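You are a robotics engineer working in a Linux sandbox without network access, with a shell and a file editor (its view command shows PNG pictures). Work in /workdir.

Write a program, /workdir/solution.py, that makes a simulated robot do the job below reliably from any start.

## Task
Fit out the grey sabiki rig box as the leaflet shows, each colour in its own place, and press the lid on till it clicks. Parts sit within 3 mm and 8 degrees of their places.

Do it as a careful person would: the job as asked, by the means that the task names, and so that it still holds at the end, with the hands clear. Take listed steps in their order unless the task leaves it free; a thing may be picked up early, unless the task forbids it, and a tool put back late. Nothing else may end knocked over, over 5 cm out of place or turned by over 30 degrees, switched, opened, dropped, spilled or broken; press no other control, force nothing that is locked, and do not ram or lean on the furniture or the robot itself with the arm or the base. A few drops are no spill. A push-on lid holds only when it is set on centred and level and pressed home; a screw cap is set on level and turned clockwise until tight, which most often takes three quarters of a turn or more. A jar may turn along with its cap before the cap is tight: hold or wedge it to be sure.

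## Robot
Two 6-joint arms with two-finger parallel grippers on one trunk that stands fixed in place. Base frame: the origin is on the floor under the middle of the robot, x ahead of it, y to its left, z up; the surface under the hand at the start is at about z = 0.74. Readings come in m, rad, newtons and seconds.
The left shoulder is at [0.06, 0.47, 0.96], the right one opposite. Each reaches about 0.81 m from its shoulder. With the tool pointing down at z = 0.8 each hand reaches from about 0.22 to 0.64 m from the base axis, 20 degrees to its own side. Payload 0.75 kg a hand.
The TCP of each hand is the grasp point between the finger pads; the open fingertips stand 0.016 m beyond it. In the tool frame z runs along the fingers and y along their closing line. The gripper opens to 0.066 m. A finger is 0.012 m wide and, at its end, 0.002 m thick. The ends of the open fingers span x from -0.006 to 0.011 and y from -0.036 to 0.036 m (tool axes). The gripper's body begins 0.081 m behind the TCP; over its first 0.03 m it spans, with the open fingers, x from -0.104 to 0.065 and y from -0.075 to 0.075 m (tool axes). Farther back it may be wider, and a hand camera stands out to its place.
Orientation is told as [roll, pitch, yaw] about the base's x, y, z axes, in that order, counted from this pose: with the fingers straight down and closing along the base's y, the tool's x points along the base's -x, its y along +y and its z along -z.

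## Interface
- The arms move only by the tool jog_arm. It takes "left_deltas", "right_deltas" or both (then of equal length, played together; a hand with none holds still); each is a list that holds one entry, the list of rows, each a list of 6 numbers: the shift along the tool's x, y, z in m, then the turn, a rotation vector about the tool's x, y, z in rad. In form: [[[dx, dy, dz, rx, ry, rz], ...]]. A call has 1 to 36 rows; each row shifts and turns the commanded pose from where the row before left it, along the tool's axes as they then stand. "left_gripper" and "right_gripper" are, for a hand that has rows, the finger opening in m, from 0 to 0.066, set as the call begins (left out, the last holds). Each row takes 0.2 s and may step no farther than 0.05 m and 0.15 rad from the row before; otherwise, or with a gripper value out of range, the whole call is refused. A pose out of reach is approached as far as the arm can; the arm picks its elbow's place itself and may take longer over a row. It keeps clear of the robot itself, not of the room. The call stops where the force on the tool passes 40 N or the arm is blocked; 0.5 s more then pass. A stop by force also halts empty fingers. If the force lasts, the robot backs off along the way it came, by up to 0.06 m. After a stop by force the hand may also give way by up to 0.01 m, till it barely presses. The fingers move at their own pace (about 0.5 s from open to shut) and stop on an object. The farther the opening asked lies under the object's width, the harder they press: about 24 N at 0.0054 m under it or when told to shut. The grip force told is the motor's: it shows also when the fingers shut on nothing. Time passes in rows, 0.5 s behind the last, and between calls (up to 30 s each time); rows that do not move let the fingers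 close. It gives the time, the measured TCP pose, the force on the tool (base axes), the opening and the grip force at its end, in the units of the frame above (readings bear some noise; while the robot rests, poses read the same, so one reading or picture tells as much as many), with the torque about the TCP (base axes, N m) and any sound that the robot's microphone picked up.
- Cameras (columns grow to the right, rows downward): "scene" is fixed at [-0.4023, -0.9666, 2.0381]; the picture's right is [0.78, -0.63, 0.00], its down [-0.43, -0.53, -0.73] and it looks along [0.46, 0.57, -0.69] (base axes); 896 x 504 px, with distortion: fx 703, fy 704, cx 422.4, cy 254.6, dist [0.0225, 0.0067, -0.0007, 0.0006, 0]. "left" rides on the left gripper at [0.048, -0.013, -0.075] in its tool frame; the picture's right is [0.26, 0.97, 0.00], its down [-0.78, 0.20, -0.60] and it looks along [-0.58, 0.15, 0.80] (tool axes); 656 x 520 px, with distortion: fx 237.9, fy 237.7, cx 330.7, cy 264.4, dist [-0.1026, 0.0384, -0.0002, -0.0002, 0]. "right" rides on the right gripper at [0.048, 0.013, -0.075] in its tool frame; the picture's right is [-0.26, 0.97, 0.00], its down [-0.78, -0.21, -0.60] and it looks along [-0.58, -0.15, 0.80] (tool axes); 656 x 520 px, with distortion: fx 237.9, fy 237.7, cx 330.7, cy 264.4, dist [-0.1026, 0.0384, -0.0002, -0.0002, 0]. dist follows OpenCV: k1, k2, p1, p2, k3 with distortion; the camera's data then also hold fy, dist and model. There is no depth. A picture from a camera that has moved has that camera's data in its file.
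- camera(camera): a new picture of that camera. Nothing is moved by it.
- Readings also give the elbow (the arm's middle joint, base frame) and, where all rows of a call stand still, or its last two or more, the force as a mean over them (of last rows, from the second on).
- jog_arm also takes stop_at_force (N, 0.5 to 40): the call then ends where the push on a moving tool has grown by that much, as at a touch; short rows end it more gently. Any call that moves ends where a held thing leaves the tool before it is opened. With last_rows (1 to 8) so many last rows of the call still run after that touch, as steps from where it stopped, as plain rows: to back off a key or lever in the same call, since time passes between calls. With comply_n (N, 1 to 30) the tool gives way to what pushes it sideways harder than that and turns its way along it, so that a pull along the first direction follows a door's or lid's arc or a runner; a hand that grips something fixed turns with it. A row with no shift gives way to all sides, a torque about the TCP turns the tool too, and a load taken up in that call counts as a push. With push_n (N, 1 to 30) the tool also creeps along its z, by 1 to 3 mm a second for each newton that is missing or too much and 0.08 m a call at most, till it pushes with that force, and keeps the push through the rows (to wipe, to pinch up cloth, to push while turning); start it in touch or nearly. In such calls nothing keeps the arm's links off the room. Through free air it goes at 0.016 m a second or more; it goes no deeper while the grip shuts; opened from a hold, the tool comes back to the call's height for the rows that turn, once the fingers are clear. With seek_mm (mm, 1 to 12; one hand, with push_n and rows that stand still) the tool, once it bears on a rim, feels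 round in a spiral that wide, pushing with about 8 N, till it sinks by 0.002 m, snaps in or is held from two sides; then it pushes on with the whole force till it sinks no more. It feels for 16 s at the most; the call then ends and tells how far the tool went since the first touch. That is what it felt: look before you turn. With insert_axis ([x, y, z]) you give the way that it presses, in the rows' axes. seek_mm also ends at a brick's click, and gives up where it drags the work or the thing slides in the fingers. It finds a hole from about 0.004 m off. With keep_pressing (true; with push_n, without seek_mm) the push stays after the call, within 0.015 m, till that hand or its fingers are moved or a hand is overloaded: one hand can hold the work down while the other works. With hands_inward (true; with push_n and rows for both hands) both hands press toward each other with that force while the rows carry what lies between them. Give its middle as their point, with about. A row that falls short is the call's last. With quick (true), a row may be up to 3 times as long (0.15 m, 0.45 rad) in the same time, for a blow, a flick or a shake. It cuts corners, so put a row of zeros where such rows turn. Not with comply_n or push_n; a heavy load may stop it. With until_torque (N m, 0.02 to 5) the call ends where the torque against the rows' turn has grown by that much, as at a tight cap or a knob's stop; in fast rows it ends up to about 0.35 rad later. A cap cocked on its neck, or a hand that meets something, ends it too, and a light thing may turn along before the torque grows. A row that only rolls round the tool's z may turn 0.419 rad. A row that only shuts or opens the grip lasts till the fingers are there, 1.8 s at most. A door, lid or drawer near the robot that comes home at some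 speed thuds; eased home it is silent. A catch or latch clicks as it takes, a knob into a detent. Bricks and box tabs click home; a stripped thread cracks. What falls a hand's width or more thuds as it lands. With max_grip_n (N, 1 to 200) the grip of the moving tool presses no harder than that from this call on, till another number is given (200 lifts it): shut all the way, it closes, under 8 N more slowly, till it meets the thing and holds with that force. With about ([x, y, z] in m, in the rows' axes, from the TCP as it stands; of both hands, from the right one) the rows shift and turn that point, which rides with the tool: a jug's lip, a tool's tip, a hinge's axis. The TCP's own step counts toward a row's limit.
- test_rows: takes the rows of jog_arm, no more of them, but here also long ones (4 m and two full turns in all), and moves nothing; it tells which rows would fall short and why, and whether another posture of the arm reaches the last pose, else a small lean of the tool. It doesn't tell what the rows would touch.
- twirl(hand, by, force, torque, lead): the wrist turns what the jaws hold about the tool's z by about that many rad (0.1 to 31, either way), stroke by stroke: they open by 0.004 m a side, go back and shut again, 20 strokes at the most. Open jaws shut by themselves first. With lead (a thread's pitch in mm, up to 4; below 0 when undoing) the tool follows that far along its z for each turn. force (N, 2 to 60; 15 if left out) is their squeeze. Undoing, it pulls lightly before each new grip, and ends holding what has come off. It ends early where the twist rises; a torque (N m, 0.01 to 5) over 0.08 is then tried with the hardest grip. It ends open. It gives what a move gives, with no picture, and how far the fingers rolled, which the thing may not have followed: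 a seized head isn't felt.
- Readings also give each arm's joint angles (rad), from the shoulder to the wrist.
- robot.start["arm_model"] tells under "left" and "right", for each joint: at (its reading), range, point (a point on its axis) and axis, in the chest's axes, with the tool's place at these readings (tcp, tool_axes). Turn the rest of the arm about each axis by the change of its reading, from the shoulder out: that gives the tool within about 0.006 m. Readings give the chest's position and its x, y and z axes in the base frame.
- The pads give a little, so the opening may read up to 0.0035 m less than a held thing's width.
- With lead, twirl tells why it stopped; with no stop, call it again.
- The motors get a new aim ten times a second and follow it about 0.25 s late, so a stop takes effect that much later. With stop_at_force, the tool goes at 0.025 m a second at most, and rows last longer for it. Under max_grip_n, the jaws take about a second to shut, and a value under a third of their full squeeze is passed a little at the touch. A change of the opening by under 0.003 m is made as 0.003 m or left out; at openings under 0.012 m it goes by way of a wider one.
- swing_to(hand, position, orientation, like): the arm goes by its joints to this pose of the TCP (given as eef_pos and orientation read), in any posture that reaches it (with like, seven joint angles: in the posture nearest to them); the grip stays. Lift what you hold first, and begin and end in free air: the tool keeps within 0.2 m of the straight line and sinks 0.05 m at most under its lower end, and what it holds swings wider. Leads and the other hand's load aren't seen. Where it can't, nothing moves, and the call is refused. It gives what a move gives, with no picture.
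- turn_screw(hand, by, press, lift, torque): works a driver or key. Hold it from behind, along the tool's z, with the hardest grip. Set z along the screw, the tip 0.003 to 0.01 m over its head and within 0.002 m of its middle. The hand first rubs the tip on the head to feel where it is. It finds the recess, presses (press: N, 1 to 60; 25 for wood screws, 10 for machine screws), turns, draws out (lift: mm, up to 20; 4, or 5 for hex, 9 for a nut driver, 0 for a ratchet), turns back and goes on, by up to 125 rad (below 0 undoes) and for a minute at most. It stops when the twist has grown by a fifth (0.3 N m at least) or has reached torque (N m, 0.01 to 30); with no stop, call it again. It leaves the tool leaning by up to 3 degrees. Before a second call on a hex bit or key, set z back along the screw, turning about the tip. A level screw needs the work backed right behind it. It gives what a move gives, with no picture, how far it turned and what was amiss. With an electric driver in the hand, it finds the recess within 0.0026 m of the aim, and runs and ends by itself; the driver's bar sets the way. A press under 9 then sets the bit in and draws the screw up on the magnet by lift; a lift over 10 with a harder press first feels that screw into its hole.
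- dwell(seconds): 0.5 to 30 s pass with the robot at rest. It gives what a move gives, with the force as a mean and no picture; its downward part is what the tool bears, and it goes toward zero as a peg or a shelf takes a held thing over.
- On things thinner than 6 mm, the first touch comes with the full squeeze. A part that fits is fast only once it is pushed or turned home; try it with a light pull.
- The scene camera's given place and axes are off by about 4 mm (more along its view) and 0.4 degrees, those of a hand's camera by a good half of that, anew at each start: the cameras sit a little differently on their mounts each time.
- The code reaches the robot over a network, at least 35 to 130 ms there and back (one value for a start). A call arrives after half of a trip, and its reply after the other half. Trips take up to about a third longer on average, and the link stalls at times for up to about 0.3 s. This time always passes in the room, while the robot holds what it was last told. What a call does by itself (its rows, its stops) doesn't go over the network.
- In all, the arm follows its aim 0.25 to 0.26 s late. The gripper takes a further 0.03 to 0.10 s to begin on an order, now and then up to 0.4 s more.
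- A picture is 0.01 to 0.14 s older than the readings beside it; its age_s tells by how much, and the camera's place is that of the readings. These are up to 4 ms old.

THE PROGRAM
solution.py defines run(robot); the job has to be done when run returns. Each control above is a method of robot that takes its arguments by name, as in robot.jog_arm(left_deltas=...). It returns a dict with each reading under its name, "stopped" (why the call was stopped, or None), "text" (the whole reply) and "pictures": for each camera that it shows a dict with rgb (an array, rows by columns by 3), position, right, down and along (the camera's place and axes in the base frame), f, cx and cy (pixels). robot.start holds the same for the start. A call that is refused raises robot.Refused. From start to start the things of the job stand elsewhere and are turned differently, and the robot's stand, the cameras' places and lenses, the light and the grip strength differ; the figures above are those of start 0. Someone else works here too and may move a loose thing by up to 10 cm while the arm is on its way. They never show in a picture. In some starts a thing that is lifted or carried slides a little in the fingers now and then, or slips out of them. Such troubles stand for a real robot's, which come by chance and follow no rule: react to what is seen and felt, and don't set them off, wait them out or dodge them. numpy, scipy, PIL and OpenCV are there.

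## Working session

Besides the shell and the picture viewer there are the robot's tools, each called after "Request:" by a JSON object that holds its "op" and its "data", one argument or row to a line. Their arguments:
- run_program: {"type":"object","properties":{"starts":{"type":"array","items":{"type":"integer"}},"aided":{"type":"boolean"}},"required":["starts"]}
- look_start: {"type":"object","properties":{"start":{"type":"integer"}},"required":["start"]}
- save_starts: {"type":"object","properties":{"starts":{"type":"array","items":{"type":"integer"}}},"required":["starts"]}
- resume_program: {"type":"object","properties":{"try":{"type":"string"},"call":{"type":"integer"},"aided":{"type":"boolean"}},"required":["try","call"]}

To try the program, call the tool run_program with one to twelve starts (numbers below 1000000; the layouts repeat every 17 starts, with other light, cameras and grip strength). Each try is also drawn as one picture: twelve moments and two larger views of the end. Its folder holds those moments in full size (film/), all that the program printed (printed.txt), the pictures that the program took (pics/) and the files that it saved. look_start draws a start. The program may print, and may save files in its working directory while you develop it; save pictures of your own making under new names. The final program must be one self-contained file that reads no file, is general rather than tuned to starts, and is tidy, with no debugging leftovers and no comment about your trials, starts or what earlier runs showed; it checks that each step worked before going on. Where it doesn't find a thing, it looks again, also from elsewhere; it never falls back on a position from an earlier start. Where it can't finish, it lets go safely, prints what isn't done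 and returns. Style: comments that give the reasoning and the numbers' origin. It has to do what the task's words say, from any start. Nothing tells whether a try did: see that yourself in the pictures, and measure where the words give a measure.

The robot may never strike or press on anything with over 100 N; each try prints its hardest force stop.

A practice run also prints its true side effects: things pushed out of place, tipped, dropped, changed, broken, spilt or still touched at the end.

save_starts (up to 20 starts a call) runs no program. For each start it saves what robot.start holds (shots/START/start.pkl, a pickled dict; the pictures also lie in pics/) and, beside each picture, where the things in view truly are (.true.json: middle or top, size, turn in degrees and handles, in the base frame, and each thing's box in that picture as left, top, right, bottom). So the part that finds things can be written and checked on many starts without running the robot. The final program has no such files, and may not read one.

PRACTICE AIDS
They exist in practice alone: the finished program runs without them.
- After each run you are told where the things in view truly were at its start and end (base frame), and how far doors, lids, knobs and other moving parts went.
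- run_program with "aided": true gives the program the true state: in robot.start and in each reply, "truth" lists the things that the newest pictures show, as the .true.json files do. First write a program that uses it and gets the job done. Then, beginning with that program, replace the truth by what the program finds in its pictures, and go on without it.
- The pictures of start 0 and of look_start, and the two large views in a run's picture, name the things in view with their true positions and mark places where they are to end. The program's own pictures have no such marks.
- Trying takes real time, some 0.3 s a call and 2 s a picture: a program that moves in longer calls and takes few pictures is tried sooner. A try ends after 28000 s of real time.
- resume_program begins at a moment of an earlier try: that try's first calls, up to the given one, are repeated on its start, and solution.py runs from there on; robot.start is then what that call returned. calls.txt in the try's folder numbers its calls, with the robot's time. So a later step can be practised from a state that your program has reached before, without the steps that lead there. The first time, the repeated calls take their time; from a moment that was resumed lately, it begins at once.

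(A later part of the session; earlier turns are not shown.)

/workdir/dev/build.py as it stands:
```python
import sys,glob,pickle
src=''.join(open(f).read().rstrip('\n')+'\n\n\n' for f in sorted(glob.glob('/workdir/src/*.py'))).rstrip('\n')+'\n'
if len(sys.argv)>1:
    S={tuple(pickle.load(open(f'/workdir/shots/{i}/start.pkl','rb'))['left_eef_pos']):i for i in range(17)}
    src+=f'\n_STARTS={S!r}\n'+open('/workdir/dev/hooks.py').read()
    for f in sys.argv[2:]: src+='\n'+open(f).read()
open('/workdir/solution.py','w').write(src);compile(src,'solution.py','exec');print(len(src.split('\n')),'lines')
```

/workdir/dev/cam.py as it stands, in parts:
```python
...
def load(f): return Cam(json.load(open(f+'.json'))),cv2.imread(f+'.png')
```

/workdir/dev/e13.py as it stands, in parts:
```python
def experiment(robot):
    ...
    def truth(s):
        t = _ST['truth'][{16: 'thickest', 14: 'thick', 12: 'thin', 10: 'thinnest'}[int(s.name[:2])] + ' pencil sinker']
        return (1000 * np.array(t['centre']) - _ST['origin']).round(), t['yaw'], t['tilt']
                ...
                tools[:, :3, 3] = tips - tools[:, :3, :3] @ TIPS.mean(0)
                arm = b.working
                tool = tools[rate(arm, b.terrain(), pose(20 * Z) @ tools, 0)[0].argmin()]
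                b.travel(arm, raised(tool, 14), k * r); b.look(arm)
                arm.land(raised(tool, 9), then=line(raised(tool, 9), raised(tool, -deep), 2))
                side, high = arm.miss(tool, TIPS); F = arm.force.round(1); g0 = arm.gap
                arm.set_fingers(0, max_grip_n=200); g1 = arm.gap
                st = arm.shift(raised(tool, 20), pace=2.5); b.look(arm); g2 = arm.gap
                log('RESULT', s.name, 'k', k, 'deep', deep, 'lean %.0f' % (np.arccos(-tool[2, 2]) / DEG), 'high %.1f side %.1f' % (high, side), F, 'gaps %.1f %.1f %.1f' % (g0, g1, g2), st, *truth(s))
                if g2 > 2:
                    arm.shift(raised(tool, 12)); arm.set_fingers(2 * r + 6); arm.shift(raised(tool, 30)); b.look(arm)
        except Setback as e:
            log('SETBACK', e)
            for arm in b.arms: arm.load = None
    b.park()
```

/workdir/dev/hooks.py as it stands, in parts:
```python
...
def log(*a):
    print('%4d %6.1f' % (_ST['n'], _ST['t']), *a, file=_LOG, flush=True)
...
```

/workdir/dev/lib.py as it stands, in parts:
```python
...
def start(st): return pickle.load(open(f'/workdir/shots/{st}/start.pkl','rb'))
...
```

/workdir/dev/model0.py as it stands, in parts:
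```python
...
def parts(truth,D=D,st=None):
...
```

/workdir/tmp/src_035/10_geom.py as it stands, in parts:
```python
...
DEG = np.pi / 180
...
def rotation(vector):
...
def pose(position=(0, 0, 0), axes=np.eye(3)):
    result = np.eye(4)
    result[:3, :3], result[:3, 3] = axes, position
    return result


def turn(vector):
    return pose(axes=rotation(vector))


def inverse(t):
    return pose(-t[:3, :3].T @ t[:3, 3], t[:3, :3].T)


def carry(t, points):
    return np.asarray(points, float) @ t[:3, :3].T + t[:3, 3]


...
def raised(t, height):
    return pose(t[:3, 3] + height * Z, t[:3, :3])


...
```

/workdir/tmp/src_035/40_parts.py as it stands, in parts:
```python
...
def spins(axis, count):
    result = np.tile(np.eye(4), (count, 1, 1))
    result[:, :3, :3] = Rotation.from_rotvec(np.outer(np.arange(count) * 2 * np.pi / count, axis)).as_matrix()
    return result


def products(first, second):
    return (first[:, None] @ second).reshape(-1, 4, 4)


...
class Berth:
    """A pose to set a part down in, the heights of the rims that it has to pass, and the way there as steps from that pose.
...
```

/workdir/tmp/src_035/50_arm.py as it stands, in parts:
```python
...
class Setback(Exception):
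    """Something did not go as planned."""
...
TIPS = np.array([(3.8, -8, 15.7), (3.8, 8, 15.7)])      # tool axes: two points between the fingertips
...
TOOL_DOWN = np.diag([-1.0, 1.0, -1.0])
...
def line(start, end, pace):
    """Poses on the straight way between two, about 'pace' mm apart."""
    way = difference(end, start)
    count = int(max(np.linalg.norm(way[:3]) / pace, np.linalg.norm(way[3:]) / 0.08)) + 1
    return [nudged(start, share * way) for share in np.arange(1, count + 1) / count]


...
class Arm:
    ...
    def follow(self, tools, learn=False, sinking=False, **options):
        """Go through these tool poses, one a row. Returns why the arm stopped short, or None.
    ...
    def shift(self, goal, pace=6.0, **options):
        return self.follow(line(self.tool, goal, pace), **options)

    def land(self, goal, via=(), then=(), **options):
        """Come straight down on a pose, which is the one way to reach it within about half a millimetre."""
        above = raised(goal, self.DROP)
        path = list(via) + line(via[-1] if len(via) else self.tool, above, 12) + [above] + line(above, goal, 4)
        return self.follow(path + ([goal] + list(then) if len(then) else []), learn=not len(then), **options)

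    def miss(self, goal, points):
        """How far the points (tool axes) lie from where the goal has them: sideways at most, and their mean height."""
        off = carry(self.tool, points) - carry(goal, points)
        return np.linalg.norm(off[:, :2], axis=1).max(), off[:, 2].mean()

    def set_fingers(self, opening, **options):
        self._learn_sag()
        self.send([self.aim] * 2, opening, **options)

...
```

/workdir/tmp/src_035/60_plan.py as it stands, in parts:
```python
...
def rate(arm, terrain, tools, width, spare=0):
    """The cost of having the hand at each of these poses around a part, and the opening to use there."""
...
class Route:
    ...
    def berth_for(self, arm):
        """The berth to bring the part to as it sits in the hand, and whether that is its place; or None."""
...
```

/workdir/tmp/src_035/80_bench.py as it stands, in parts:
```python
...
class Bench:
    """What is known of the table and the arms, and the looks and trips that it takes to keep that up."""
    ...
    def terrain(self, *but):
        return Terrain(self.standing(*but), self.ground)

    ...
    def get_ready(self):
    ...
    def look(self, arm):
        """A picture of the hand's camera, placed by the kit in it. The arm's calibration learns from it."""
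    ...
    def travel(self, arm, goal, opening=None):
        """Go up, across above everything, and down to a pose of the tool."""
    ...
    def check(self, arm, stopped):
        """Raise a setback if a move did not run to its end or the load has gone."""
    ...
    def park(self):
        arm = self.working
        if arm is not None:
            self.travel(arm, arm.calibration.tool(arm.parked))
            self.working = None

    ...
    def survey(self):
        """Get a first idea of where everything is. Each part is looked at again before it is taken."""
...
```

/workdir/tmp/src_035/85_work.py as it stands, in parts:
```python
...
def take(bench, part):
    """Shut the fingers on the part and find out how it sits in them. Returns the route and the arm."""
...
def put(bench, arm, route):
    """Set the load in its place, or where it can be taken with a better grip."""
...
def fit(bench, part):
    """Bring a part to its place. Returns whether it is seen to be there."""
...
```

```bash
cd /workdir && cat src/80_bench.py
```

```text
# ------------------------------------------------------------------ the bench

class Bench:
    """What is known of the table and the arms, and the looks and trips that it takes to keep that up."""

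    # Spots whose views from 220 mm overlap and together cover the board and the table around it.
    LOOKOUTS = ((-100, 200), (-140, 10), (-130, -230), (100, -170), (100, 40), (110, 250), (0, -380), (-60, 380))

    def __init__(self, robot):
        self.robot, self.kit = robot, Body(kit_shape())
        self.steps = leaflet_steps()
        self.parts = [part for group in self.steps for part in group]
        self.arms = [Arm(robot, side) for side in ("right", "left")]
        self.fixtures, self.ground = [self.kit], None
        self.working = None     # the arm that is out over the board
        self.box_views = []     # views of the box before any sinker is carried over it, each with its arm

    def standing(self, *but):
        but += tuple(arm.load.part for arm in self.arms if arm.load)
        return [part for part in self.parts if part.pose is not None and part not in but]

    def around(self, *but):
        return self.fixtures + self.standing(*but)

    def terrain(self, *but):
        return Terrain(self.standing(*but), self.ground)

    def clicked(self, part):
        return part.snaps and any(arm.clicked for arm in self.arms)

    # -- getting ready

    def picture(self, camera):
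        return View(self.robot.camera(camera=camera)["pictures"][camera])

    def fit_mount(self, arm):
        """Find where the camera sits on the hand from the outline of the fingers, wide open and nearly shut."""
        cov = spread(2.2, 0.2)      # the makers' figures
        for opening in (20, WIDE_OPEN):
            arm.set_fingers(opening)
            view = self.picture(arm.side)
            view.pose = arm.mount
            match = fit_camera(view, arm.fingers(np.eye(4)), [], arm.mount, cov)
            if match.score > 0.4:
                arm.mount, cov = match.pose, match.cov

    def get_ready(self):
        view = View(self.robot.start["pictures"]["scene"])
        for arm in self.arms:
            arm.swing(arm.parked)
        kit_in_base = locate_kit(view, self.kit)
        if kit_in_base is None:
            view = self.picture("scene")
            kit_in_base = locate_kit(view, self.kit)
        if kit_in_base is None:
            raise Setback("the box is not to be seen")
        easel = locate_easel(view, self.kit)
        self.fixtures += [easel] if easel else []
        self.ground = Terrain(self.fixtures)
        for arm in self.arms:
            self.fit_mount(arm)
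            arm.calibration = Calibration(arm.links, kit_in_base, arm.q)

    # -- looking

    def look(self, arm):
        """A picture of the hand's camera, placed by the kit in it. The arm's calibration learns from it."""
        view = self.picture(arm.side)
        # The first match is searched for widely, and all later ones build on it. So it has to be a good one.
        doubts, toll, least = ((0, 0.1, 0.4), 0.08, 0.3) if arm.calibration.learnt else ((0.5, 1, 1, 1.5, 1.5), 0, 0.42)
        trials = []
        for doubt in doubts:
            calibration = copy.copy(arm.calibration)
            calibration.loosen(doubt)
            tool = calibration.tool(arm.q)
            view.pose = tool @ arm.mount
            match = fit_camera(view, [self.kit], self.around()[1:], tool, calibration.spread(arm.q), arm.carried(tool))
            trials.append((match.score - toll * len(trials), match, calibration))
            if match.score > 0.5:
                break
        _, match, calibration = max(trials, key=lambda trial: trial[0])
        if match.score > least:
            calibration.learn(arm.q, match)
            arm.calibration = calibration
            arm.q = calibration.joints(match.pose)      # finer than the joints read
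        view.pose, view.hand = arm.tool @ arm.mount, arm.carried(arm.tool)
        return view

    def see(self, view, part, *guesses):
        """Bring a part's pose up to date. Returns whether it shows.

        A guess is a height over the last pose, a spread in place and in bearing, and a footing.
        A later guess has to earn its place by a clearly better match.
        """
        best, bar, others, last = None, part.least_score, self.around(part), part.pose
        for height, shift, yaw, footing in guesses:
            match = fit_at_rest(view, part, raised(last, height), others, shift, yaw, footing)
            if match.score > bar and match.count >= 12:
                best, bar = match, match.score + 0.08
                part.pose, part.footing = match.pose, footing
            bar = max(bar, part.least_score + 0.1)
            if bar > 0.8:
                break
        return best is not None

    def see_load(self, arm, view, margin):
        """Bring the pose of the part in the fingers up to date. A slip has to match better by the margin.

        One camera can hardly tell how far a small part is. But the pads leave it free only in their own plane,
        so the likely slips are tried one by one: along the fingers, downward, round the pads, and any of these.
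        """
        tool, load = arm.tool, arm.load
        down = unit(-tool[2, :3] * [1, 0, 1])
        slips = [(far * way, (0.5, 0.3, 2.5), 2) for way in [Z] + [down] * bool(down[2] < 0.97) for far in (-4, 4, 10)]
        slips += [(0 * Z, (0.8, 0.3, 1.5), 12), (6 * down, (0.8, 0.3, 3), 12), (4 * down, (4, 0.4, 5), 10)]
        rocking = min(1.2, 0.6 / load.part.shape.radius / DEG)      # a grip that holds lets no end move far
        trials = [(load.seat, (0.5, 0.3, 0.6), rocking)] + [(pose(slip) @ load.gripped, *rest) for slip, *rest in slips]
        bar = load.part.least_score
        for number, (where, shift, angle) in enumerate(trials):
            body = Body(load.part.shape, tool @ where)
            cov = spread(shift, (0.7, angle, 0.7), tool, body.pose[:3, 3] - carry(tool, PAD))
            match = fit_body(view, body, self.around(), cov, arm.fingers(tool))
            found = inverse(tool) @ match.pose
            between_pads = number == 0 or abs(carry(found @ inverse(load.gripped), PAD)[1]) < 1.5
            if match.score > bar and match.count >= 12 and between_pads:
                load.pose, load.seat = found, found if number else load.seat
                bar = match.score + (0.04 if number else margin)
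            if bar > 0.8:
                break
        view.hand = arm.carried(tool)

    # -- trips

    def travel(self, arm, goal, opening=None):
        """Go up, across above everything, and down to a pose of the tool."""
        if self.working not in (None, arm):
            self.park()
        self.working = arm
        if not arm.aim_known:
            self.check(arm, arm.shift(raised(arm.tool, max(150 - arm.tool[2, 3], 0))))
            arm.swing(arm.q)
        points = np.vstack([BODY_POINTS, finger_points(max(arm.gap, opening or 0), 0), arm.load_points()])
        start, end, terrain = arm.tool, raised(goal, arm.DROP), self.terrain()
        q_from, q_to = arm.calibration.joints(np.array([start, end]))
        distance = np.linalg.norm((end - start)[:2, 3])
        # The bearing goes the way of the joints, so that the wrist never meets its stops.
        shares = np.r_[0, eased(int(max(distance / (18 if arm.load else 32), np.abs(q_to - q_from).max() / 0.11)) + 2)]
        path = np.array([pose(start[:3, 3] + share * (end - start)[:3, 3],
                              arm.calibration.tool(q_from + share * (q_to - q_from))[:3, :3]) for share in shares])
        path[:, 2, 3] = min(start[2, 3], end[2, 3])
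        path[0], path[-1] = start, end
        lifts = (8 - terrain.room(path, points, 9)).clip(0)
        if distance > 25 and arm.load and all(part.pose is not None for part in self.parts):
            # A part is carried low, as it would bounce and roll away if it fell from high up.
            lifts[:-1] = (12 - terrain.room(path[:-1], points, 10)).clip(0)
        elif distance > 25:
            lifts = np.maximum(lifts, [TRAVEL_Z - carry(tool, points)[:, 2].min() for tool in path])
        heights = path[:, 2, 3] + lifts
        # One crest and no dips, since the arm cuts corners.
        heights = np.minimum(np.maximum.accumulate(heights), np.maximum.accumulate(heights[::-1])[::-1])
        path[:, 2, 3] = np.maximum(heights, np.maximum(np.r_[heights[1:], 0], np.r_[0, heights[:-1]]))
        # A part is drawn out of its holder slowly.
        drawn = raised(start, min(path[0, 2, 3] - start[2, 3], 18))
        rise = line(start, drawn, 4) + line(drawn, path[0], 12) if arm.load else line(start, path[0], 12)
        self.check(arm, arm.land(goal, rise + list(path), opening=opening))

    def check(self, arm, stopped):
        """Raise a setback if a move did not run to its end or the load has gone."""
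        if arm.load and (arm.gap < 0.4 * arm.load.gap or "left the tool" in (stopped or "")):
            part, here, arm.load = arm.load.part, arm.tool @ arm.load.pose, None
            part.ambiguous = True
            if np.linalg.norm((here - part.pose)[:2, 3]) > 10:      # else it has most likely fallen back where it was
                part.pose = here
                part.lose()
            raise Setback("it slipped out of the fingers")
        if stopped:
            raise Setback(stopped)

    def park(self):
        arm = self.working
        if arm is not None:
            self.travel(arm, arm.calibration.tool(arm.parked))
            self.working = None

    def look_at(self, spot, distance, arm=None):
        """A view with the spot in the upper part of the picture, which the fingers leave free; None if out of reach."""
        own_side = self.arms[int(spot[1] > 20)]
        for arm in [arm] if arm else [self.working or own_side, own_side] if abs(spot[1]) < 100 else [own_side]:
            for lean in range(0, 50, 5):
                tool = pose((*spot[:2], 0), rotation(-lean * DEG * Y) @ TOOL_DOWN)
                tool = tool @ pose(-arm.mount[:3, 3] * [1, 1, 0] - distance * Z)
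                if posture_cost(arm, tool[None])[0] < 0.15 and tool[0, 3] < 20:     # no farther out, for the easel's sake
                    self.travel(arm, tool, WIDE_OPEN)
                    return self.look(arm)
        return None

    def picture_box(self):
        """A sinker that falls into the box is grey on grey. It will show only against these views."""
        views = (self.look_at((-25, y), 125) for y in (-50, 20, 90))
        self.box_views = [(view, self.working) for view in views if view]

    def look_again(self, before, arm):
        self.travel(arm, before.pose @ inverse(arm.mount), WIDE_OPEN)
        view = self.look(arm)
        view.before = before
        return view

    def first_look(self, arm, spots):
        """Look from high up till the arm knows where it is."""
        for spot in spots:
            view = self.look_at(spot, 220, arm)
            if arm.calibration.learnt:
                return view
        raise Setback(f"the {arm.side} hand's camera does not make out the kit")

    # -- finding

    def sort_winders(self, view, winders):
        """Tell which winder stands where in their stand, by the colours of their flanges."""
        tints = Tints(view, self.around())
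        pixels = np.stack(np.meshgrid(*(np.arange(0, size, 2) for size in view.size)), -1).reshape(-1, 2)
        _, colour, owner = cast(winders + self.fixtures + view.hand, view.eye, view.rays(pixels))
        flanges = [pixels[(owner == i) & (unit(colour) @ unit(winder.colour) > 0.999)] for i, winder in enumerate(winders)]
        if min(map(len, flanges)) < 10:
            raise Setback("the winders' stand is not to be seen")
        votes = np.array([[lookup(like, flange).mean() for flange in flanges]
                          for like in (tints.like(winder.colour) for winder in winders)])
        for winder, slot in zip(winders, linear_sum_assignment(-np.log(votes + 1e-9))[1]):
            winder.pose = winder.homes[slot].pose

    def sight(self, parts, views):
        """Search the views for these parts, till all are found for sure; else the best sighting counts."""
        sightings = {part: Sighting() for part in parts}
        for view in filter(None, views):
            for part in parts:
                if sightings[part].score < Sighting.SURE:
                    others = self.around(part, *(other for other in parts if sightings[other].score < Sighting.SURE))
                    best = search(view, part, others, Terrain(others[len(self.fixtures):], self.ground), sightings[part])
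                    sightings[part], part.pose, part.footing, part.ambiguous = best, best.pose, best.footing, True
            if all(sighting.score >= Sighting.SURE for sighting in sightings.values()):
                break

    def reconsider(self, view, part):
        """From afar, a part that stands may look like one that lies. So a close view is searched afresh."""
        hunch = Sighting(part.pose, part.footing, 0)
        best = search(view, part, self.around(part), self.terrain(part), hunch, hunch)
        part.pose, part.footing = best.pose, best.footing
        part.ambiguous = abs(best.pose[2, 3] - hunch.pose[2, 3]) > 3

    def views_around(self, where):
        """Close views of a spot from the left, the front and the right."""
        spots = where[:3, 3] * [1, 1, 0] + [(-25, 70, 0), (-85, 0, 0), (-25, -70, 0)]
        return list(filter(None, (self.look_at(spot, 125) for spot in spots)))

    def examine(self, part, hunch, suspects=(), views=None):
        """The sighting that views from several sides make of a hunch."""
        views = views or self.views_around(hunch.pose)
        return Locator(views, part, self.around(part), self.terrain(part)).best(hunch, suspects) if views else hunch

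    def find(self, part, view=None):
        """Look for a part around where it last was, then all over the table. Returns whether it shows."""
        def likeliest(views):
            hunch = Sighting(score=Sighting.FAINT)
            for each in filter(None, views):
                hunch = search(each, part, self.around(), self.terrain(), hunch, known=examined)
            return [] if hunch.pose is None else [hunch]

        def hunches():
            views = self.views_around(part.last)
            for near in likeliest([view] + views):
                yield near, views if np.linalg.norm((near.pose - part.last)[:2, 3]) < 25 else None
            yield Sighting(part.last, PERCHED, 0), views        # too far tipped, maybe, for the search to know it
            if part.host:
                views = [self.look_again(*pair) for pair in self.box_views]
                examined.clear()
                yield from ((in_box, views) for in_box in likeliest(views))
            for spot in sorted(self.LOOKOUTS, key=lambda spot: np.linalg.norm(spot - part.last[:2, 3])):
                yield from ((far, None) for far in likeliest([self.look_at(spot, 220)]))

        part.lose()
        best, examined = Sighting(), []
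        for hunch, views in hunches():
            found = self.examine(part, hunch, views=views)
            examined.append(hunch.pose[:3, 3])
            if found.score > best.score and found.edges > part.least_score:
                best = found
            if best.score > Sighting.SURE - 0.1:        # a match in three views is worth more than in one
                break
        part.pose, part.footing, part.ambiguous = best.pose, best.footing, False
        return part.pose is not None

    def survey(self):
        """Get a first idea of where everything is. Each part is looked at again before it is taken."""
        right, left = self.arms
        winders = [part for part in self.parts if len(part.homes) > 1]
        for part in self.parts:
            if part.homes:
                part.pose = part.homes[winders.index(part) if part in winders else 0].pose
        views = [self.first_look(left, ((-100, 200), (-80, 60), (-130, 130)))]
        self.sort_winders(self.look_at((STAND_X, 250), 130) or views[0], winders)
        views.insert(0, self.first_look(right, ((-140, 10), (-60, -60), (-130, -130))))
        # The lid comes first, as it hides the most.
        loose = sorted((part for part in self.parts if not part.homes), key=lambda part: -part.shape.radius)
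        self.sight(loose, itertools.chain(views, (self.look_at(spot, 220) for spot in self.LOOKOUTS[2:])))
```

```bash
cd /workdir && cat > dev/e14.py <<'EOF'
def experiment(robot):
    b = Bench(robot); b.get_ready(); b.survey()
    rng = np.random.default_rng(int(robot.start['pictures']['scene']['rgb'].sum()) + 1)
    if not fit(b, b.parts[0]): return
    def truth(s):
        t = _ST['truth'][{16: 'thickest', 14: 'thick', 12: 'thin', 10: 'thinnest'}[int(s.name[:2])] + ' pencil sinker']
        return (1000 * np.array(t['centre']) - _ST['origin']).round(), t['yaw'], t['tilt']
    def lay(s, where):
        s.host, s.berth, s.relays = None, Berth(where), []
        for _ in range(4):
            route, arm = take(b, s)
            berth, final = route.berth_for(arm)
            if final:
                b.travel(arm, berth.pose @ inverse(arm.load.pose)); arm.set_fingers(arm.gap + 10); arm.load = None
                b.check(arm, arm.shift(raised(arm.tool, 30))); s.pose = None; b.look(arm)
                return True
            put(b, arm, route)
    def pose_for(tips, along, leans):
        tools = products(np.array([turn(lean * DEG * Y) for lean in leans]), spins(Z, 4)[along::2]) @ pose(axes=TOOL_DOWN)
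        tools[:, :3, 3] = tips - tools[:, :3, :3] @ TIPS.mean(0)
        costs = np.array([rate(arm, b.terrain(), pose(25 * Z) @ tools, 0)[0] + 0.15 * (arm is not b.working) for arm in b.arms])
        if not np.isfinite(costs.min()): raise Setback('reach')
        i, j = np.unravel_index(costs.argmin(), costs.shape)
        return b.arms[i], tools[j]
    def pinch(tag, s, tips, along, leans, opening):
        arm, tool = pose_for(tips, along, leans)
        b.travel(arm, raised(tool, 28), opening); b.look(arm)
        st0 = arm.land(raised(tool, 17), then=line(raised(tool, 17), tool, 2))
        side, high = arm.miss(tool, TIPS); F = arm.force.round(1); g0 = arm.gap
        arm.set_fingers(0, max_grip_n=200); g1 = arm.gap
        st = arm.shift(raised(tool, 30), pace=2.5); b.look(arm); g2 = arm.gap
        log('RESULT', tag, s.name, 'lean %.0f' % (np.arccos(-tool[2, 2]) / DEG), 'high %.1f side %.1f' % (high, side), F, 'gaps %.1f %.1f %.1f' % (g0, g1, g2), st0, st, *truth(s))
        if g2 > 0.6:
            arm.land(raised(tool, 5)); arm.set_fingers(opening); arm.shift(raised(tool, 30)); b.look(arm)
    for s, slot in zip(b.parts[1:4], rng.permutation([0, 30, 60])):
        r = s.half[0]
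        try:
            sign = 1 if rng.random() < 0.7 else -1
            if not lay(s, pose((rng.uniform(15, 22), slot, 29), rotation(sign * np.pi / 2 * Y))): continue
            for tag in rng.permutation(['E', 'Y']):
                at, yaw, tilt = truth(s)
                log('CASE', s.name, 'eye', sign, at, yaw, tilt)
                if at[2] > 15 or abs(at[1] - slot) > 5: break
                if tag == 'E':
                    pinch(tag, s, np.array([at[0], slot, at[2] - 2]), 1, range(-15, 16, 5), 49)
                else:
                    pinch(tag, s, np.array([at[0] + sign * 22.5, slot, at[2] - 2]), 0, range(-30, 31, 5), 6)
        except Setback as e:
            log('SETBACK', e)
            for arm in b.arms: arm.load = None
    b.park()
EOF
python3 dev/build.py dev dev/e14.py
```

```text
2599 lines
```

Request:
{"op": "run_program", "data": {
  "starts": [2,3,15,8],
  "aided": true
}}

```text
start 2: the program ran to its end; ended at 356 s after 145 calls; force stops 0; side effects: none; picture: runs/038_start2/film.png
truly, at the start (base frame, m): sinker rack middle [0.328, 0.04, 0.773], turned -24.0 degrees; thinnest pencil sinker middle [0.325, 0.24, 0.783], turned -90.0 degrees; thin pencil sinker middle [0.325, 0.32, 0.783], turned -90.0 degrees; thick pencil sinker middle [0.325, 0.2, 0.783], turned -90.0 degrees; thickest pencil sinker middle [0.325, 0.28, 0.783], turned -90.0 degrees; long divider middle [0.56, -0.24, 0.774], turned -90.0 degrees; short divider middle [0.34, -0.01, 0.775], turned -90.0 degrees; short divider middle [0.34, -0.055, 0.775], turned -90.0 degrees; green bead tube middle [0.32, -0.171, 0.781], turned 0.0 degrees; pink bead tube middle [0.573, 0.06, 0.781], turned 85.0 degrees; snap carton middle [0.368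, -0.157, 0.782], turned 12.0 degrees; red rig winder middle [0.465, 0.229, 0.784], turned 0.0 degrees; orange rig winder middle [0.465, 0.331, 0.784], turned 0.0 degrees; yellow rig winder middle [0.465, 0.161, 0.784], turned 0.0 degrees; green rig winder middle [0.465, 0.297, 0.784], turned 0.0 degrees; teal rig winder middle [0.465, 0.365, 0.784], turned 0.0 degrees
truly, at the end (base frame, m): sinker rack middle [0.457, 0.064, 0.777], turned -91.0 degrees; thinnest pencil sinker middle [0.337, 0.239, 0.783], turned -91.0 degrees; thin pencil sinker middle [0.513, 0.037, 0.768], turned -93.0 degrees; thick pencil sinker middle [0.514, 0.065, 0.769], turned 89.0 degrees; thickest pencil sinker middle [0.393, 0.152, 0.78], turned -16.0 degrees; long divider middle [0.563, -0.245, 0.774], turned -91.0 degrees; short divider middle [0.347, -0.011, 0.775], turned -91.0 degrees; short divider middle [0.346, -0.056, 0.775], turned -91.0 degrees; green bead tube middle [0.324, -0.172, 0.781], turned -1.0 degrees; pink bead tube middle [0.581, 0.055, 0.781], turned 84.0 degrees; snap carton middle [0.372, -0.159, 0.782], turned 11.0 degrees; red rig winder middle [0.476, 0.225, 0.785], turned -1.0 degrees; orange rig winder middle [0.478, 0.327, 0.785], turned -1.0 degrees; yellow rig winder middle [0.475, 0.157, 0.785], turned -1.0 degrees; green rig winder middle [0.479, 0.293, 0.785], turned 180.0 degrees; teal rig winder middle [0.479, 0.361, 0.785], turned -1.0 degrees

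start 3: the program ran to its end; ended at 244 s after 97 calls; force stops 0; side effects: none; picture: runs/038_start3/film.png
truly, at the start (base frame, m): sinker rack middle [0.318, 0.052, 0.773], turned 171.0 degrees; thinnest pencil sinker middle [0.325, 0.24, 0.783], turned -90.0 degrees; thin pencil sinker middle [0.325, 0.32, 0.783], turned -90.0 degrees; thick pencil sinker middle [0.325, 0.2, 0.783], turned -90.0 degrees; thickest pencil sinker middle [0.325, 0.28, 0.783], turned -90.0 degrees; long divider middle [0.56, -0.24, 0.774], turned -90.0 degrees; short divider middle [0.34, -0.01, 0.775], turned -90.0 degrees; short divider middle [0.34, -0.055, 0.775], turned -90.0 degrees; green bead tube middle [0.615, -0.215, 0.751], turned 71.0 degrees; pink bead tube middle [0.388, -0.086, 0.781], turned 53.0 degrees; snap carton middle [0.33, -0.114, 0.782], turned -69.0 degrees; red rig winder middle [0.465, 0.229, 0.784], turned 0.0 degrees; orange rig winder middle [0.465, 0.331, 0.784], turned 0.0 degrees; yellow rig winder middle [0.465, 0.161, 0.784], turned 0.0 degrees; green rig winder middle [0.465, 0.297, 0.784], turned 0.0 degrees; teal rig winder middle [0.465, 0.365, 0.784], turned 0.0 degrees
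truly, at the end (base frame, m): sinker rack middle [0.447, 0.068, 0.777], turned -90.0 degrees; thinnest pencil sinker middle [0.325, 0.24, 0.783], turned -90.0 degrees; thin pencil sinker middle [0.381, 0.192, 0.764], turned 168.0 degrees; thick pencil sinker middle [0.505, 0.04, 0.769], turned 91.0 degrees; thickest pencil sinker middle [0.495, 0.011, 0.77], turned -90.0 degrees; long divider middle [0.56, -0.24, 0.774], turned -90.0 degrees; short divider middle [0.34, -0.01, 0.775], turned -90.0 degrees; short divider middle [0.34, -0.055, 0.775], turned -90.0 degrees; green bead tube middle [0.615, -0.215, 0.751], turned 71.0 degrees; pink bead tube middle [0.388, -0.086, 0.781], turned 53.0 degrees; snap carton middle [0.33, -0.114, 0.782], turned -69.0 degrees; red rig winder middle [0.465, 0.229, 0.785], turned 180.0 degrees; orange rig winder middle [0.465, 0.331, 0.785], turned 180.0 degrees; yellow rig winder middle [0.465, 0.161, 0.785], turned 180.0 degrees; green rig winder middle [0.465, 0.297, 0.785], turned 180.0 degrees; teal rig winder middle [0.465, 0.365, 0.785], turned 180.0 degrees

start 15: the program ran to its end; ended at 263 s after 102 calls; force stops 0; side effects: none; picture: runs/038_start15/film.png
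truly, at the start (base frame, m): sinker rack middle [0.39, 0.135, 0.773], turned -90.0 degrees; thinnest pencil sinker middle [0.375, 0.29, 0.783], turned -90.0 degrees; thin pencil sinker middle [0.375, 0.37, 0.783], turned -90.0 degrees; thick pencil sinker middle [0.375, 0.25, 0.783], turned -90.0 degrees; thickest pencil sinker middle [0.375, 0.33, 0.783], turned -90.0 degrees; long divider middle [0.61, -0.19, 0.774], turned -90.0 degrees; short divider middle [0.39, 0.04, 0.775], turned -90.0 degrees; short divider middle [0.39, -0.005, 0.775], turned -90.0 degrees; green bead tube middle [0.419, -0.093, 0.781], turned -19.0 degrees; pink bead tube middle [0.447, 0.073, 0.781], turned 91.0 degrees; snap carton middle [0.418, -0.145, 0.782], turned -167.0 degrees; red rig winder middle [0.515, 0.279, 0.784], turned 0.0 degrees; orange rig winder middle [0.515, 0.381, 0.784], turned 0.0 degrees; yellow rig winder middle [0.515, 0.211, 0.784], turned 0.0 degrees; green rig winder middle [0.515, 0.347, 0.784], turned 0.0 degrees; teal rig winder middle [0.515, 0.415, 0.784], turned 0.0 degrees
truly, at the end (base frame, m): sinker rack middle [0.512, 0.112, 0.777], turned -91.0 degrees; thinnest pencil sinker middle [0.389, 0.286, 0.783], turned -90.0 degrees; thin pencil sinker middle [0.563, 0.053, 0.768], turned 89.0 degrees; thick pencil sinker middle [0.558, 0.083, 0.769], turned 89.0 degrees; thickest pencil sinker middle [0.39, 0.326, 0.783], turned -83.0 degrees; long divider middle [0.62, -0.196, 0.774], turned -91.0 degrees; short divider middle [0.401, 0.036, 0.775], turned -91.0 degrees; short divider middle [0.401, -0.009, 0.775], turned -91.0 degrees; green bead tube middle [0.429, -0.097, 0.781], turned -19.0 degrees; pink bead tube middle [0.458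, 0.069, 0.781], turned 90.0 degrees; snap carton middle [0.427, -0.149, 0.782], turned -168.0 degrees; red rig winder middle [0.528, 0.274, 0.785], turned -1.0 degrees; orange rig winder middle [0.531, 0.376, 0.784], turned 0.0 degrees; yellow rig winder middle [0.527, 0.206, 0.785], turned -1.0 degrees; green rig winder middle [0.529, 0.342, 0.785], turned -1.0 degrees; teal rig winder middle [0.531, 0.41, 0.785], turned -1.0 degrees

start 8: the program ran to its end; ended at 252 s after 107 calls; force stops 1, the hardest at 40 N; side effects: none; picture: runs/038_start8/film.png
truly, at the start (base frame, m): sinker rack middle [0.34, 0.135, 0.773], turned -90.0 degrees; thinnest pencil sinker middle [0.325, 0.29, 0.783], turned -90.0 degrees; thin pencil sinker middle [0.325, 0.37, 0.783], turned -90.0 degrees; thick pencil sinker middle [0.325, 0.25, 0.783], turned -90.0 degrees; thickest pencil sinker middle [0.325, 0.33, 0.783], turned -90.0 degrees; long divider middle [0.56, -0.19, 0.774], turned -90.0 degrees; short divider middle [0.34, 0.04, 0.775], turned -90.0 degrees; short divider middle [0.34, -0.005, 0.775], turned -90.0 degrees; green bead tube middle [0.324, -0.128, 0.781], turned 10.0 degrees; pink bead tube middle [0.564, 0.101, 0.781], turned 34.0 degrees; snap carton middle [0.331, -0.083, 0.782], turned -105.0 degrees; red rig winder middle [0.465, 0.279, 0.784], turned 0.0 degrees; orange rig winder middle [0.465, 0.381, 0.784], turned 0.0 degrees; yellow rig winder middle [0.465, 0.211, 0.784], turned 0.0 degrees; green rig winder middle [0.465, 0.347, 0.784], turned 0.0 degrees; teal rig winder middle [0.465, 0.415, 0.784], turned 0.0 degrees
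truly, at the end (base frame, m): sinker rack middle [0.46, 0.112, 0.777], turned -91.0 degrees; thin pencil sinker middle [0.509, 0.114, 0.768], turned -91.0 degrees; thick pencil sinker middle [0.517, 0.084, 0.769], turned -91.0 degrees; thickest pencil sinker middle [0.515, 0.054, 0.77], turned -91.0 degrees; long divider middle [0.567, -0.197, 0.774], turned -91.0 degrees; short divider middle [0.35, 0.037, 0.775], turned -91.0 degrees; short divider middle [0.35, -0.008, 0.775], turned -91.0 degrees; green bead tube middle [0.332, -0.131, 0.781], turned 9.0 degrees; pink bead tube middle [0.575, 0.094, 0.781], turned 33.0 degrees; snap carton middle [0.339, -0.086, 0.782], turned -106.0 degrees; red rig winder middle [0.478, 0.274, 0.785], turned -1.0 degrees; orange rig winder middle [0.48, 0.376, 0.785], turned -1.0 degrees; yellow rig winder middle [0.478, 0.206, 0.785], turned 179.0 degrees; green rig winder middle [0.479, 0.342, 0.785], turned -1.0 degrees; teal rig winder middle [0.481, 0.41, 0.785], turned -1.0 degrees; blue rig winder middle [0.48, 0.24, 0.785], turned 179.0 degrees
```

```bash
cd /workdir && for s in 2 3 15 8; do echo == $s; grep -h "CASE\|RESULT\|SETBACK\|STOPPED\|Trace" runs/038_start$s/log.txt | cut -c1-200; done
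```

```text
== 2
  99  230.3 CASE 14 mm sinker eye 1 [16. 59. 11.] 90.0 90
 105  243.8 RESULT E 14 mm sinker lean 10 high 12.4 side 5.5 [-2.8  2.6 15.4] gaps 48.6 0.0 0.0 None None [35. 54. 11.] 88.0 90
 105  243.8 CASE 14 mm sinker eye 1 [35. 54. 11.] 88.0 90
 129  304.8 CASE 12 mm sinker eye 1 [25. 28. 10.] -90.0 90
 136  325.3 RESULT E 12 mm sinker lean 15 high 14.1 side 6.0 [-1.6  2.4 13.7] gaps 48.0 0.0 0.0 None None [33. 27. 10.] -90.0 90
 136  325.3 CASE 12 mm sinker eye 1 [33. 27. 10.] -90.0 90
 143  344.9 RESULT Y 12 mm sinker lean 25 high 11.5 side 6.0 [-3.4  3.6  7.9] gaps 6.1 0.0 0.0 None None [33. 27. 10.] -93.0 90
== 3
  54  134.6 CASE 16 mm sinker eye 1 [16.  0. 12.] 90.0 90
  60  146.4 RESULT Y 16 mm sinker lean 30 high 5.8 side 1.6 [-2.1  1.   8.8] gaps 5.4 0.6 0.6 None None [13.  1. 25.] -12.0 75
  60  146.4 CASE 16 mm sinker eye 1 [13.  1. 25.] -12.0 75
  70  171.6 CASE 14 mm sinker eye -1 [20. 30. 11.] 89.0 90
  76  185.6 RESULT E 14 mm sinker lean 15 high 9.6 side 6.6 [1.5 0.8 8.5] gaps 48.3 37.1 37.1 None None [19. 28. 39.] 109.0 102
  80  191.6 CASE 14 mm sinker eye -1 [20. 30. 11.] 91.0 90
  87  212.8 RESULT Y 14 mm sinker lean 10 high 4.4 side 4.0 [-0.4  1.1  5.5] gaps 7.0 0.0 0.0 None None [24. 30. 11.] 91.0 90
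  94  237.0 STOPPED stopped in row 25 (left hand): the held thing left the tool; the commanded pose is now the measured one
  94  237.0 SETBACK it slipped out of the fingers
== 15
  40   96.6 STOPPED stopped in row 9 (left hand): the held thing left the tool; the commanded pose is now the measured one
  40   96.6 SETBACK it slipped out of the fingers
  64  155.1 CASE 14 mm sinker eye 1 [16. 31. 11.] 88.0 90
  70  171.1 RESULT Y 14 mm sinker lean 20 high 3.1 side 0.2 [-4.   1.8  6.9] gaps 5.2 0.4 0.4 None None [15. 32. 38.] -173.0 91
  70  171.1 CASE 14 mm sinker eye 1 [15. 32. 38.] -173.0 91
  94  235.2 CASE 12 mm sinker eye 1 [20.  2. 10.] -90.0 90
 101  255.8 RESULT E 12 mm sinker lean 15 high 13.5 side 3.0 [-6.1  3.5 18.1] gaps 49.0 0.0 0.0 None None [33. -7. 10.] 89.0 90
 101  255.8 CASE 12 mm sinker eye 1 [33. -7. 10.] 89.0 90
== 8
  44  103.9 CASE 16 mm sinker eye -1 [22.  0. 12.] -90.0 90
  49  114.2 STOPPED stopped in row 5 (left hand): the held thing left the tool; the commanded pose is now the measured one
  50  114.2 RESULT Y 16 mm sinker lean 10 high 1.3 side 0.8 [-1.6  1.5  4.8] gaps 5.6 0.7 0.0 None stopped in row 5 (left hand): the held thing left the tool; the commanded pose is now the measured on
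  50  114.2 CASE 16 mm sinker eye -1 [23.  0. 12.] -90.0 90
  56  130.1 STOPPED stopped in row 1 (left hand): the force on the tool passed its limit at 40 N (the readings are from after the stop); the commanded pose is now the measured one
  58  132.7 RESULT E 16 mm sinker lean 15 high 8.4 side 2.8 [-3.5  4.9 10.5] gaps 48.8 29.2 29.2 None None [32. -3. 12.] -90.0 90
  89  203.1 CASE 14 mm sinker eye 1 [27. 27. 11.] -88.0 90
  95  216.0 RESULT E 14 mm sinker lean 10 high 13.5 side 1.5 [-4.3  3.6 19.2] gaps 49.6 0.0 0.0 None None [37. 23. 11.] -91.0 90
  95  216.0 CASE 14 mm sinker eye 1 [37. 23. 11.] -91.0 90
 106  246.2 CASE 12 mm sinker eye -1 [29. 54. 10.] -91.0 90
```

```bash
cd /workdir && cat > dev/e15.py <<'EOF'
def experiment(robot):
    b = Bench(robot); b.get_ready(); b.survey()
    rng = np.random.default_rng(int(robot.start['pictures']['scene']['rgb'].sum()) + 1)
    def truth(s):
        t = _ST['truth'][{16: 'thickest', 14: 'thick', 12: 'thin', 10: 'thinnest'}[int(s.name[:2])] + ' pencil sinker']
        return (1000 * np.array(t['centre']) - _ST['origin']).round(), t['yaw'], t['tilt']
    def lay(s, where):
        s.host, s.berth, s.relays = None, Berth(where), []
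        for _ in range(4):
            route, arm = take(b, s)
            berth, final = route.berth_for(arm)
            if final:
                b.travel(arm, berth.pose @ inverse(arm.load.pose)); arm.set_fingers(arm.gap + 10); arm.load = None
                b.check(arm, arm.shift(raised(arm.tool, 30))); s.pose = None; b.look(arm)
                return True
            put(b, arm, route)
    def pinch(s, at, sign):
        r = s.half[0]
        d, deep, opening, slide = rng.uniform(-2.5, 1.5), rng.uniform(2, 6), rng.choice([5, 6.5, 8]), rng.choice([0, 3])
        out = sign * X
        leans = np.arange(-40, 41, 5)
        tools = products(np.array([turn(lean * DEG * Y) for lean in leans]), spins(Z, 2)) @ pose(axes=TOOL_DOWN)
        slopes = []
        for tool in tools:
            near = tool[:3, 0] @ out < 0
            corner, edge = (np.array([8.8, 0, 15.7]), np.array([0.2, 0, -1])) if near else (np.array([-1.2, 0, 15.7]), np.array([-0.36, 0, -1]))
            edge = tool[:3, :3] @ edge
            slope = max(-(edge @ out) / edge[2], 0); slopes.append(slope)
            low = min((tool[:3, :3] @ (x, 0, 15.7))[2] for x in (-1.2, 8.8)) - (tool[:3, :3] @ corner)[2]
            tool[:3, 3] = at + out * (17.2 + d + (r / 2 + 2.5) * slope) - Z * (deep + 0.6 * low) - tool[:3, :3] @ corner
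        costs = np.array([rate(arm, b.terrain(), pose(25 * Z) @ tools, 0)[0] + 0.15 * (arm is not b.working) + 1.5 * np.array(slopes) for arm in b.arms])
        if not np.isfinite(costs.min()): raise Setback('reach')
        i, j = np.unravel_index(costs.argmin(), costs.shape)
        arm, tool = b.arms[i], tools[j]
        far = max(carry(tool, (x, 0, 15.7))[0] for x in (-1.2, 8.8))
        if far > 45.5: log('NO ROOM', far); return False
        slide = min(slide, 45.5 - far) if sign > 0 else slide
        off = pose(out * slide) @ tool
        b.travel(arm, raised(off, 22), opening); b.look(arm)
        st0 = arm.land(raised(off, 17), then=line(raised(off, 17), off, 2) + (line(off, tool, 1.5) if slide else []))
        offs = (carry(arm.tool, TIPS) - carry(tool, TIPS)).mean(0).round(1); F = arm.force.round(1); g0 = arm.gap
        arm.set_fingers(0, max_grip_n=200); g1 = arm.gap
        offs2 = (carry(arm.tool, TIPS) - carry(tool, TIPS)).mean(0).round(1)
        st = arm.shift(raised(tool, 45), pace=2.5); b.look(arm); g2 = arm.gap
        now = truth(s)
        log('RESULT', s.name[:2], 'eye', sign, 'OK' if now[0][2] > 25 else 'no', 'lean %d slope %.2f d %.1f deep %.1f open %.1f slide %.1f' % (leans[j // 2], slopes[j], d, deep, opening, slide), offs, offs2, F, 'gaps %.1f %.1f %.1f' % (g0, g1, g2), bool(st0), bool(st), at, *now)
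        if now[0][2] > 25 and g2 > 0.1:
            droop = np.clip((at[2] + 45 - now[0][2]) / 19, 0, 1)
            back = pose(-out * 30 * (1 - np.sqrt(1 - droop ** 2))) @ raised(tool, 38)
            end = pose(-out * (at[0] - 17) * (sign > 0)) @ raised(tool, 7)
            arm.follow(line(arm.tool, back, 5) + line(back, pose(-out * 8 * droop) @ raised(tool, 24), 4) + line(pose(-out * 8 * droop) @ raised(tool, 24), end, 3))
            arm.set_fingers(7); arm.shift(raised(tool, 30)); b.look(arm)
        return True
    order = [1, 2] if _ST['start'] % 3 == 0 else [1, 3] if _ST['start'] % 3 == 1 else [1, 4]
    for s, slot in zip([b.parts[i] for i in order], rng.permutation([0, 30, 60])):
        r = s.half[0]
        try:
            sign = 1 if rng.random() < 0.75 else -1
            if not lay(s, pose((rng.uniform(12, 16) if sign > 0 else rng.uniform(18, 23), slot, 29), rotation(sign * np.pi / 2 * Y))): continue
            for _ in range(8 if r == 8 else 5):
                at, yaw, tilt = truth(s)
                if at[2] > 17 or abs(at[1] - slot) > 5: log('GONE', at); break
                if not pinch(s, at, sign): break
        except Setback as e:
            log('SETBACK', e)
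            for arm in b.arms: arm.load = None
    b.park()
EOF
python3 dev/build.py dev dev/e15.py
```

```text
2615 lines
```

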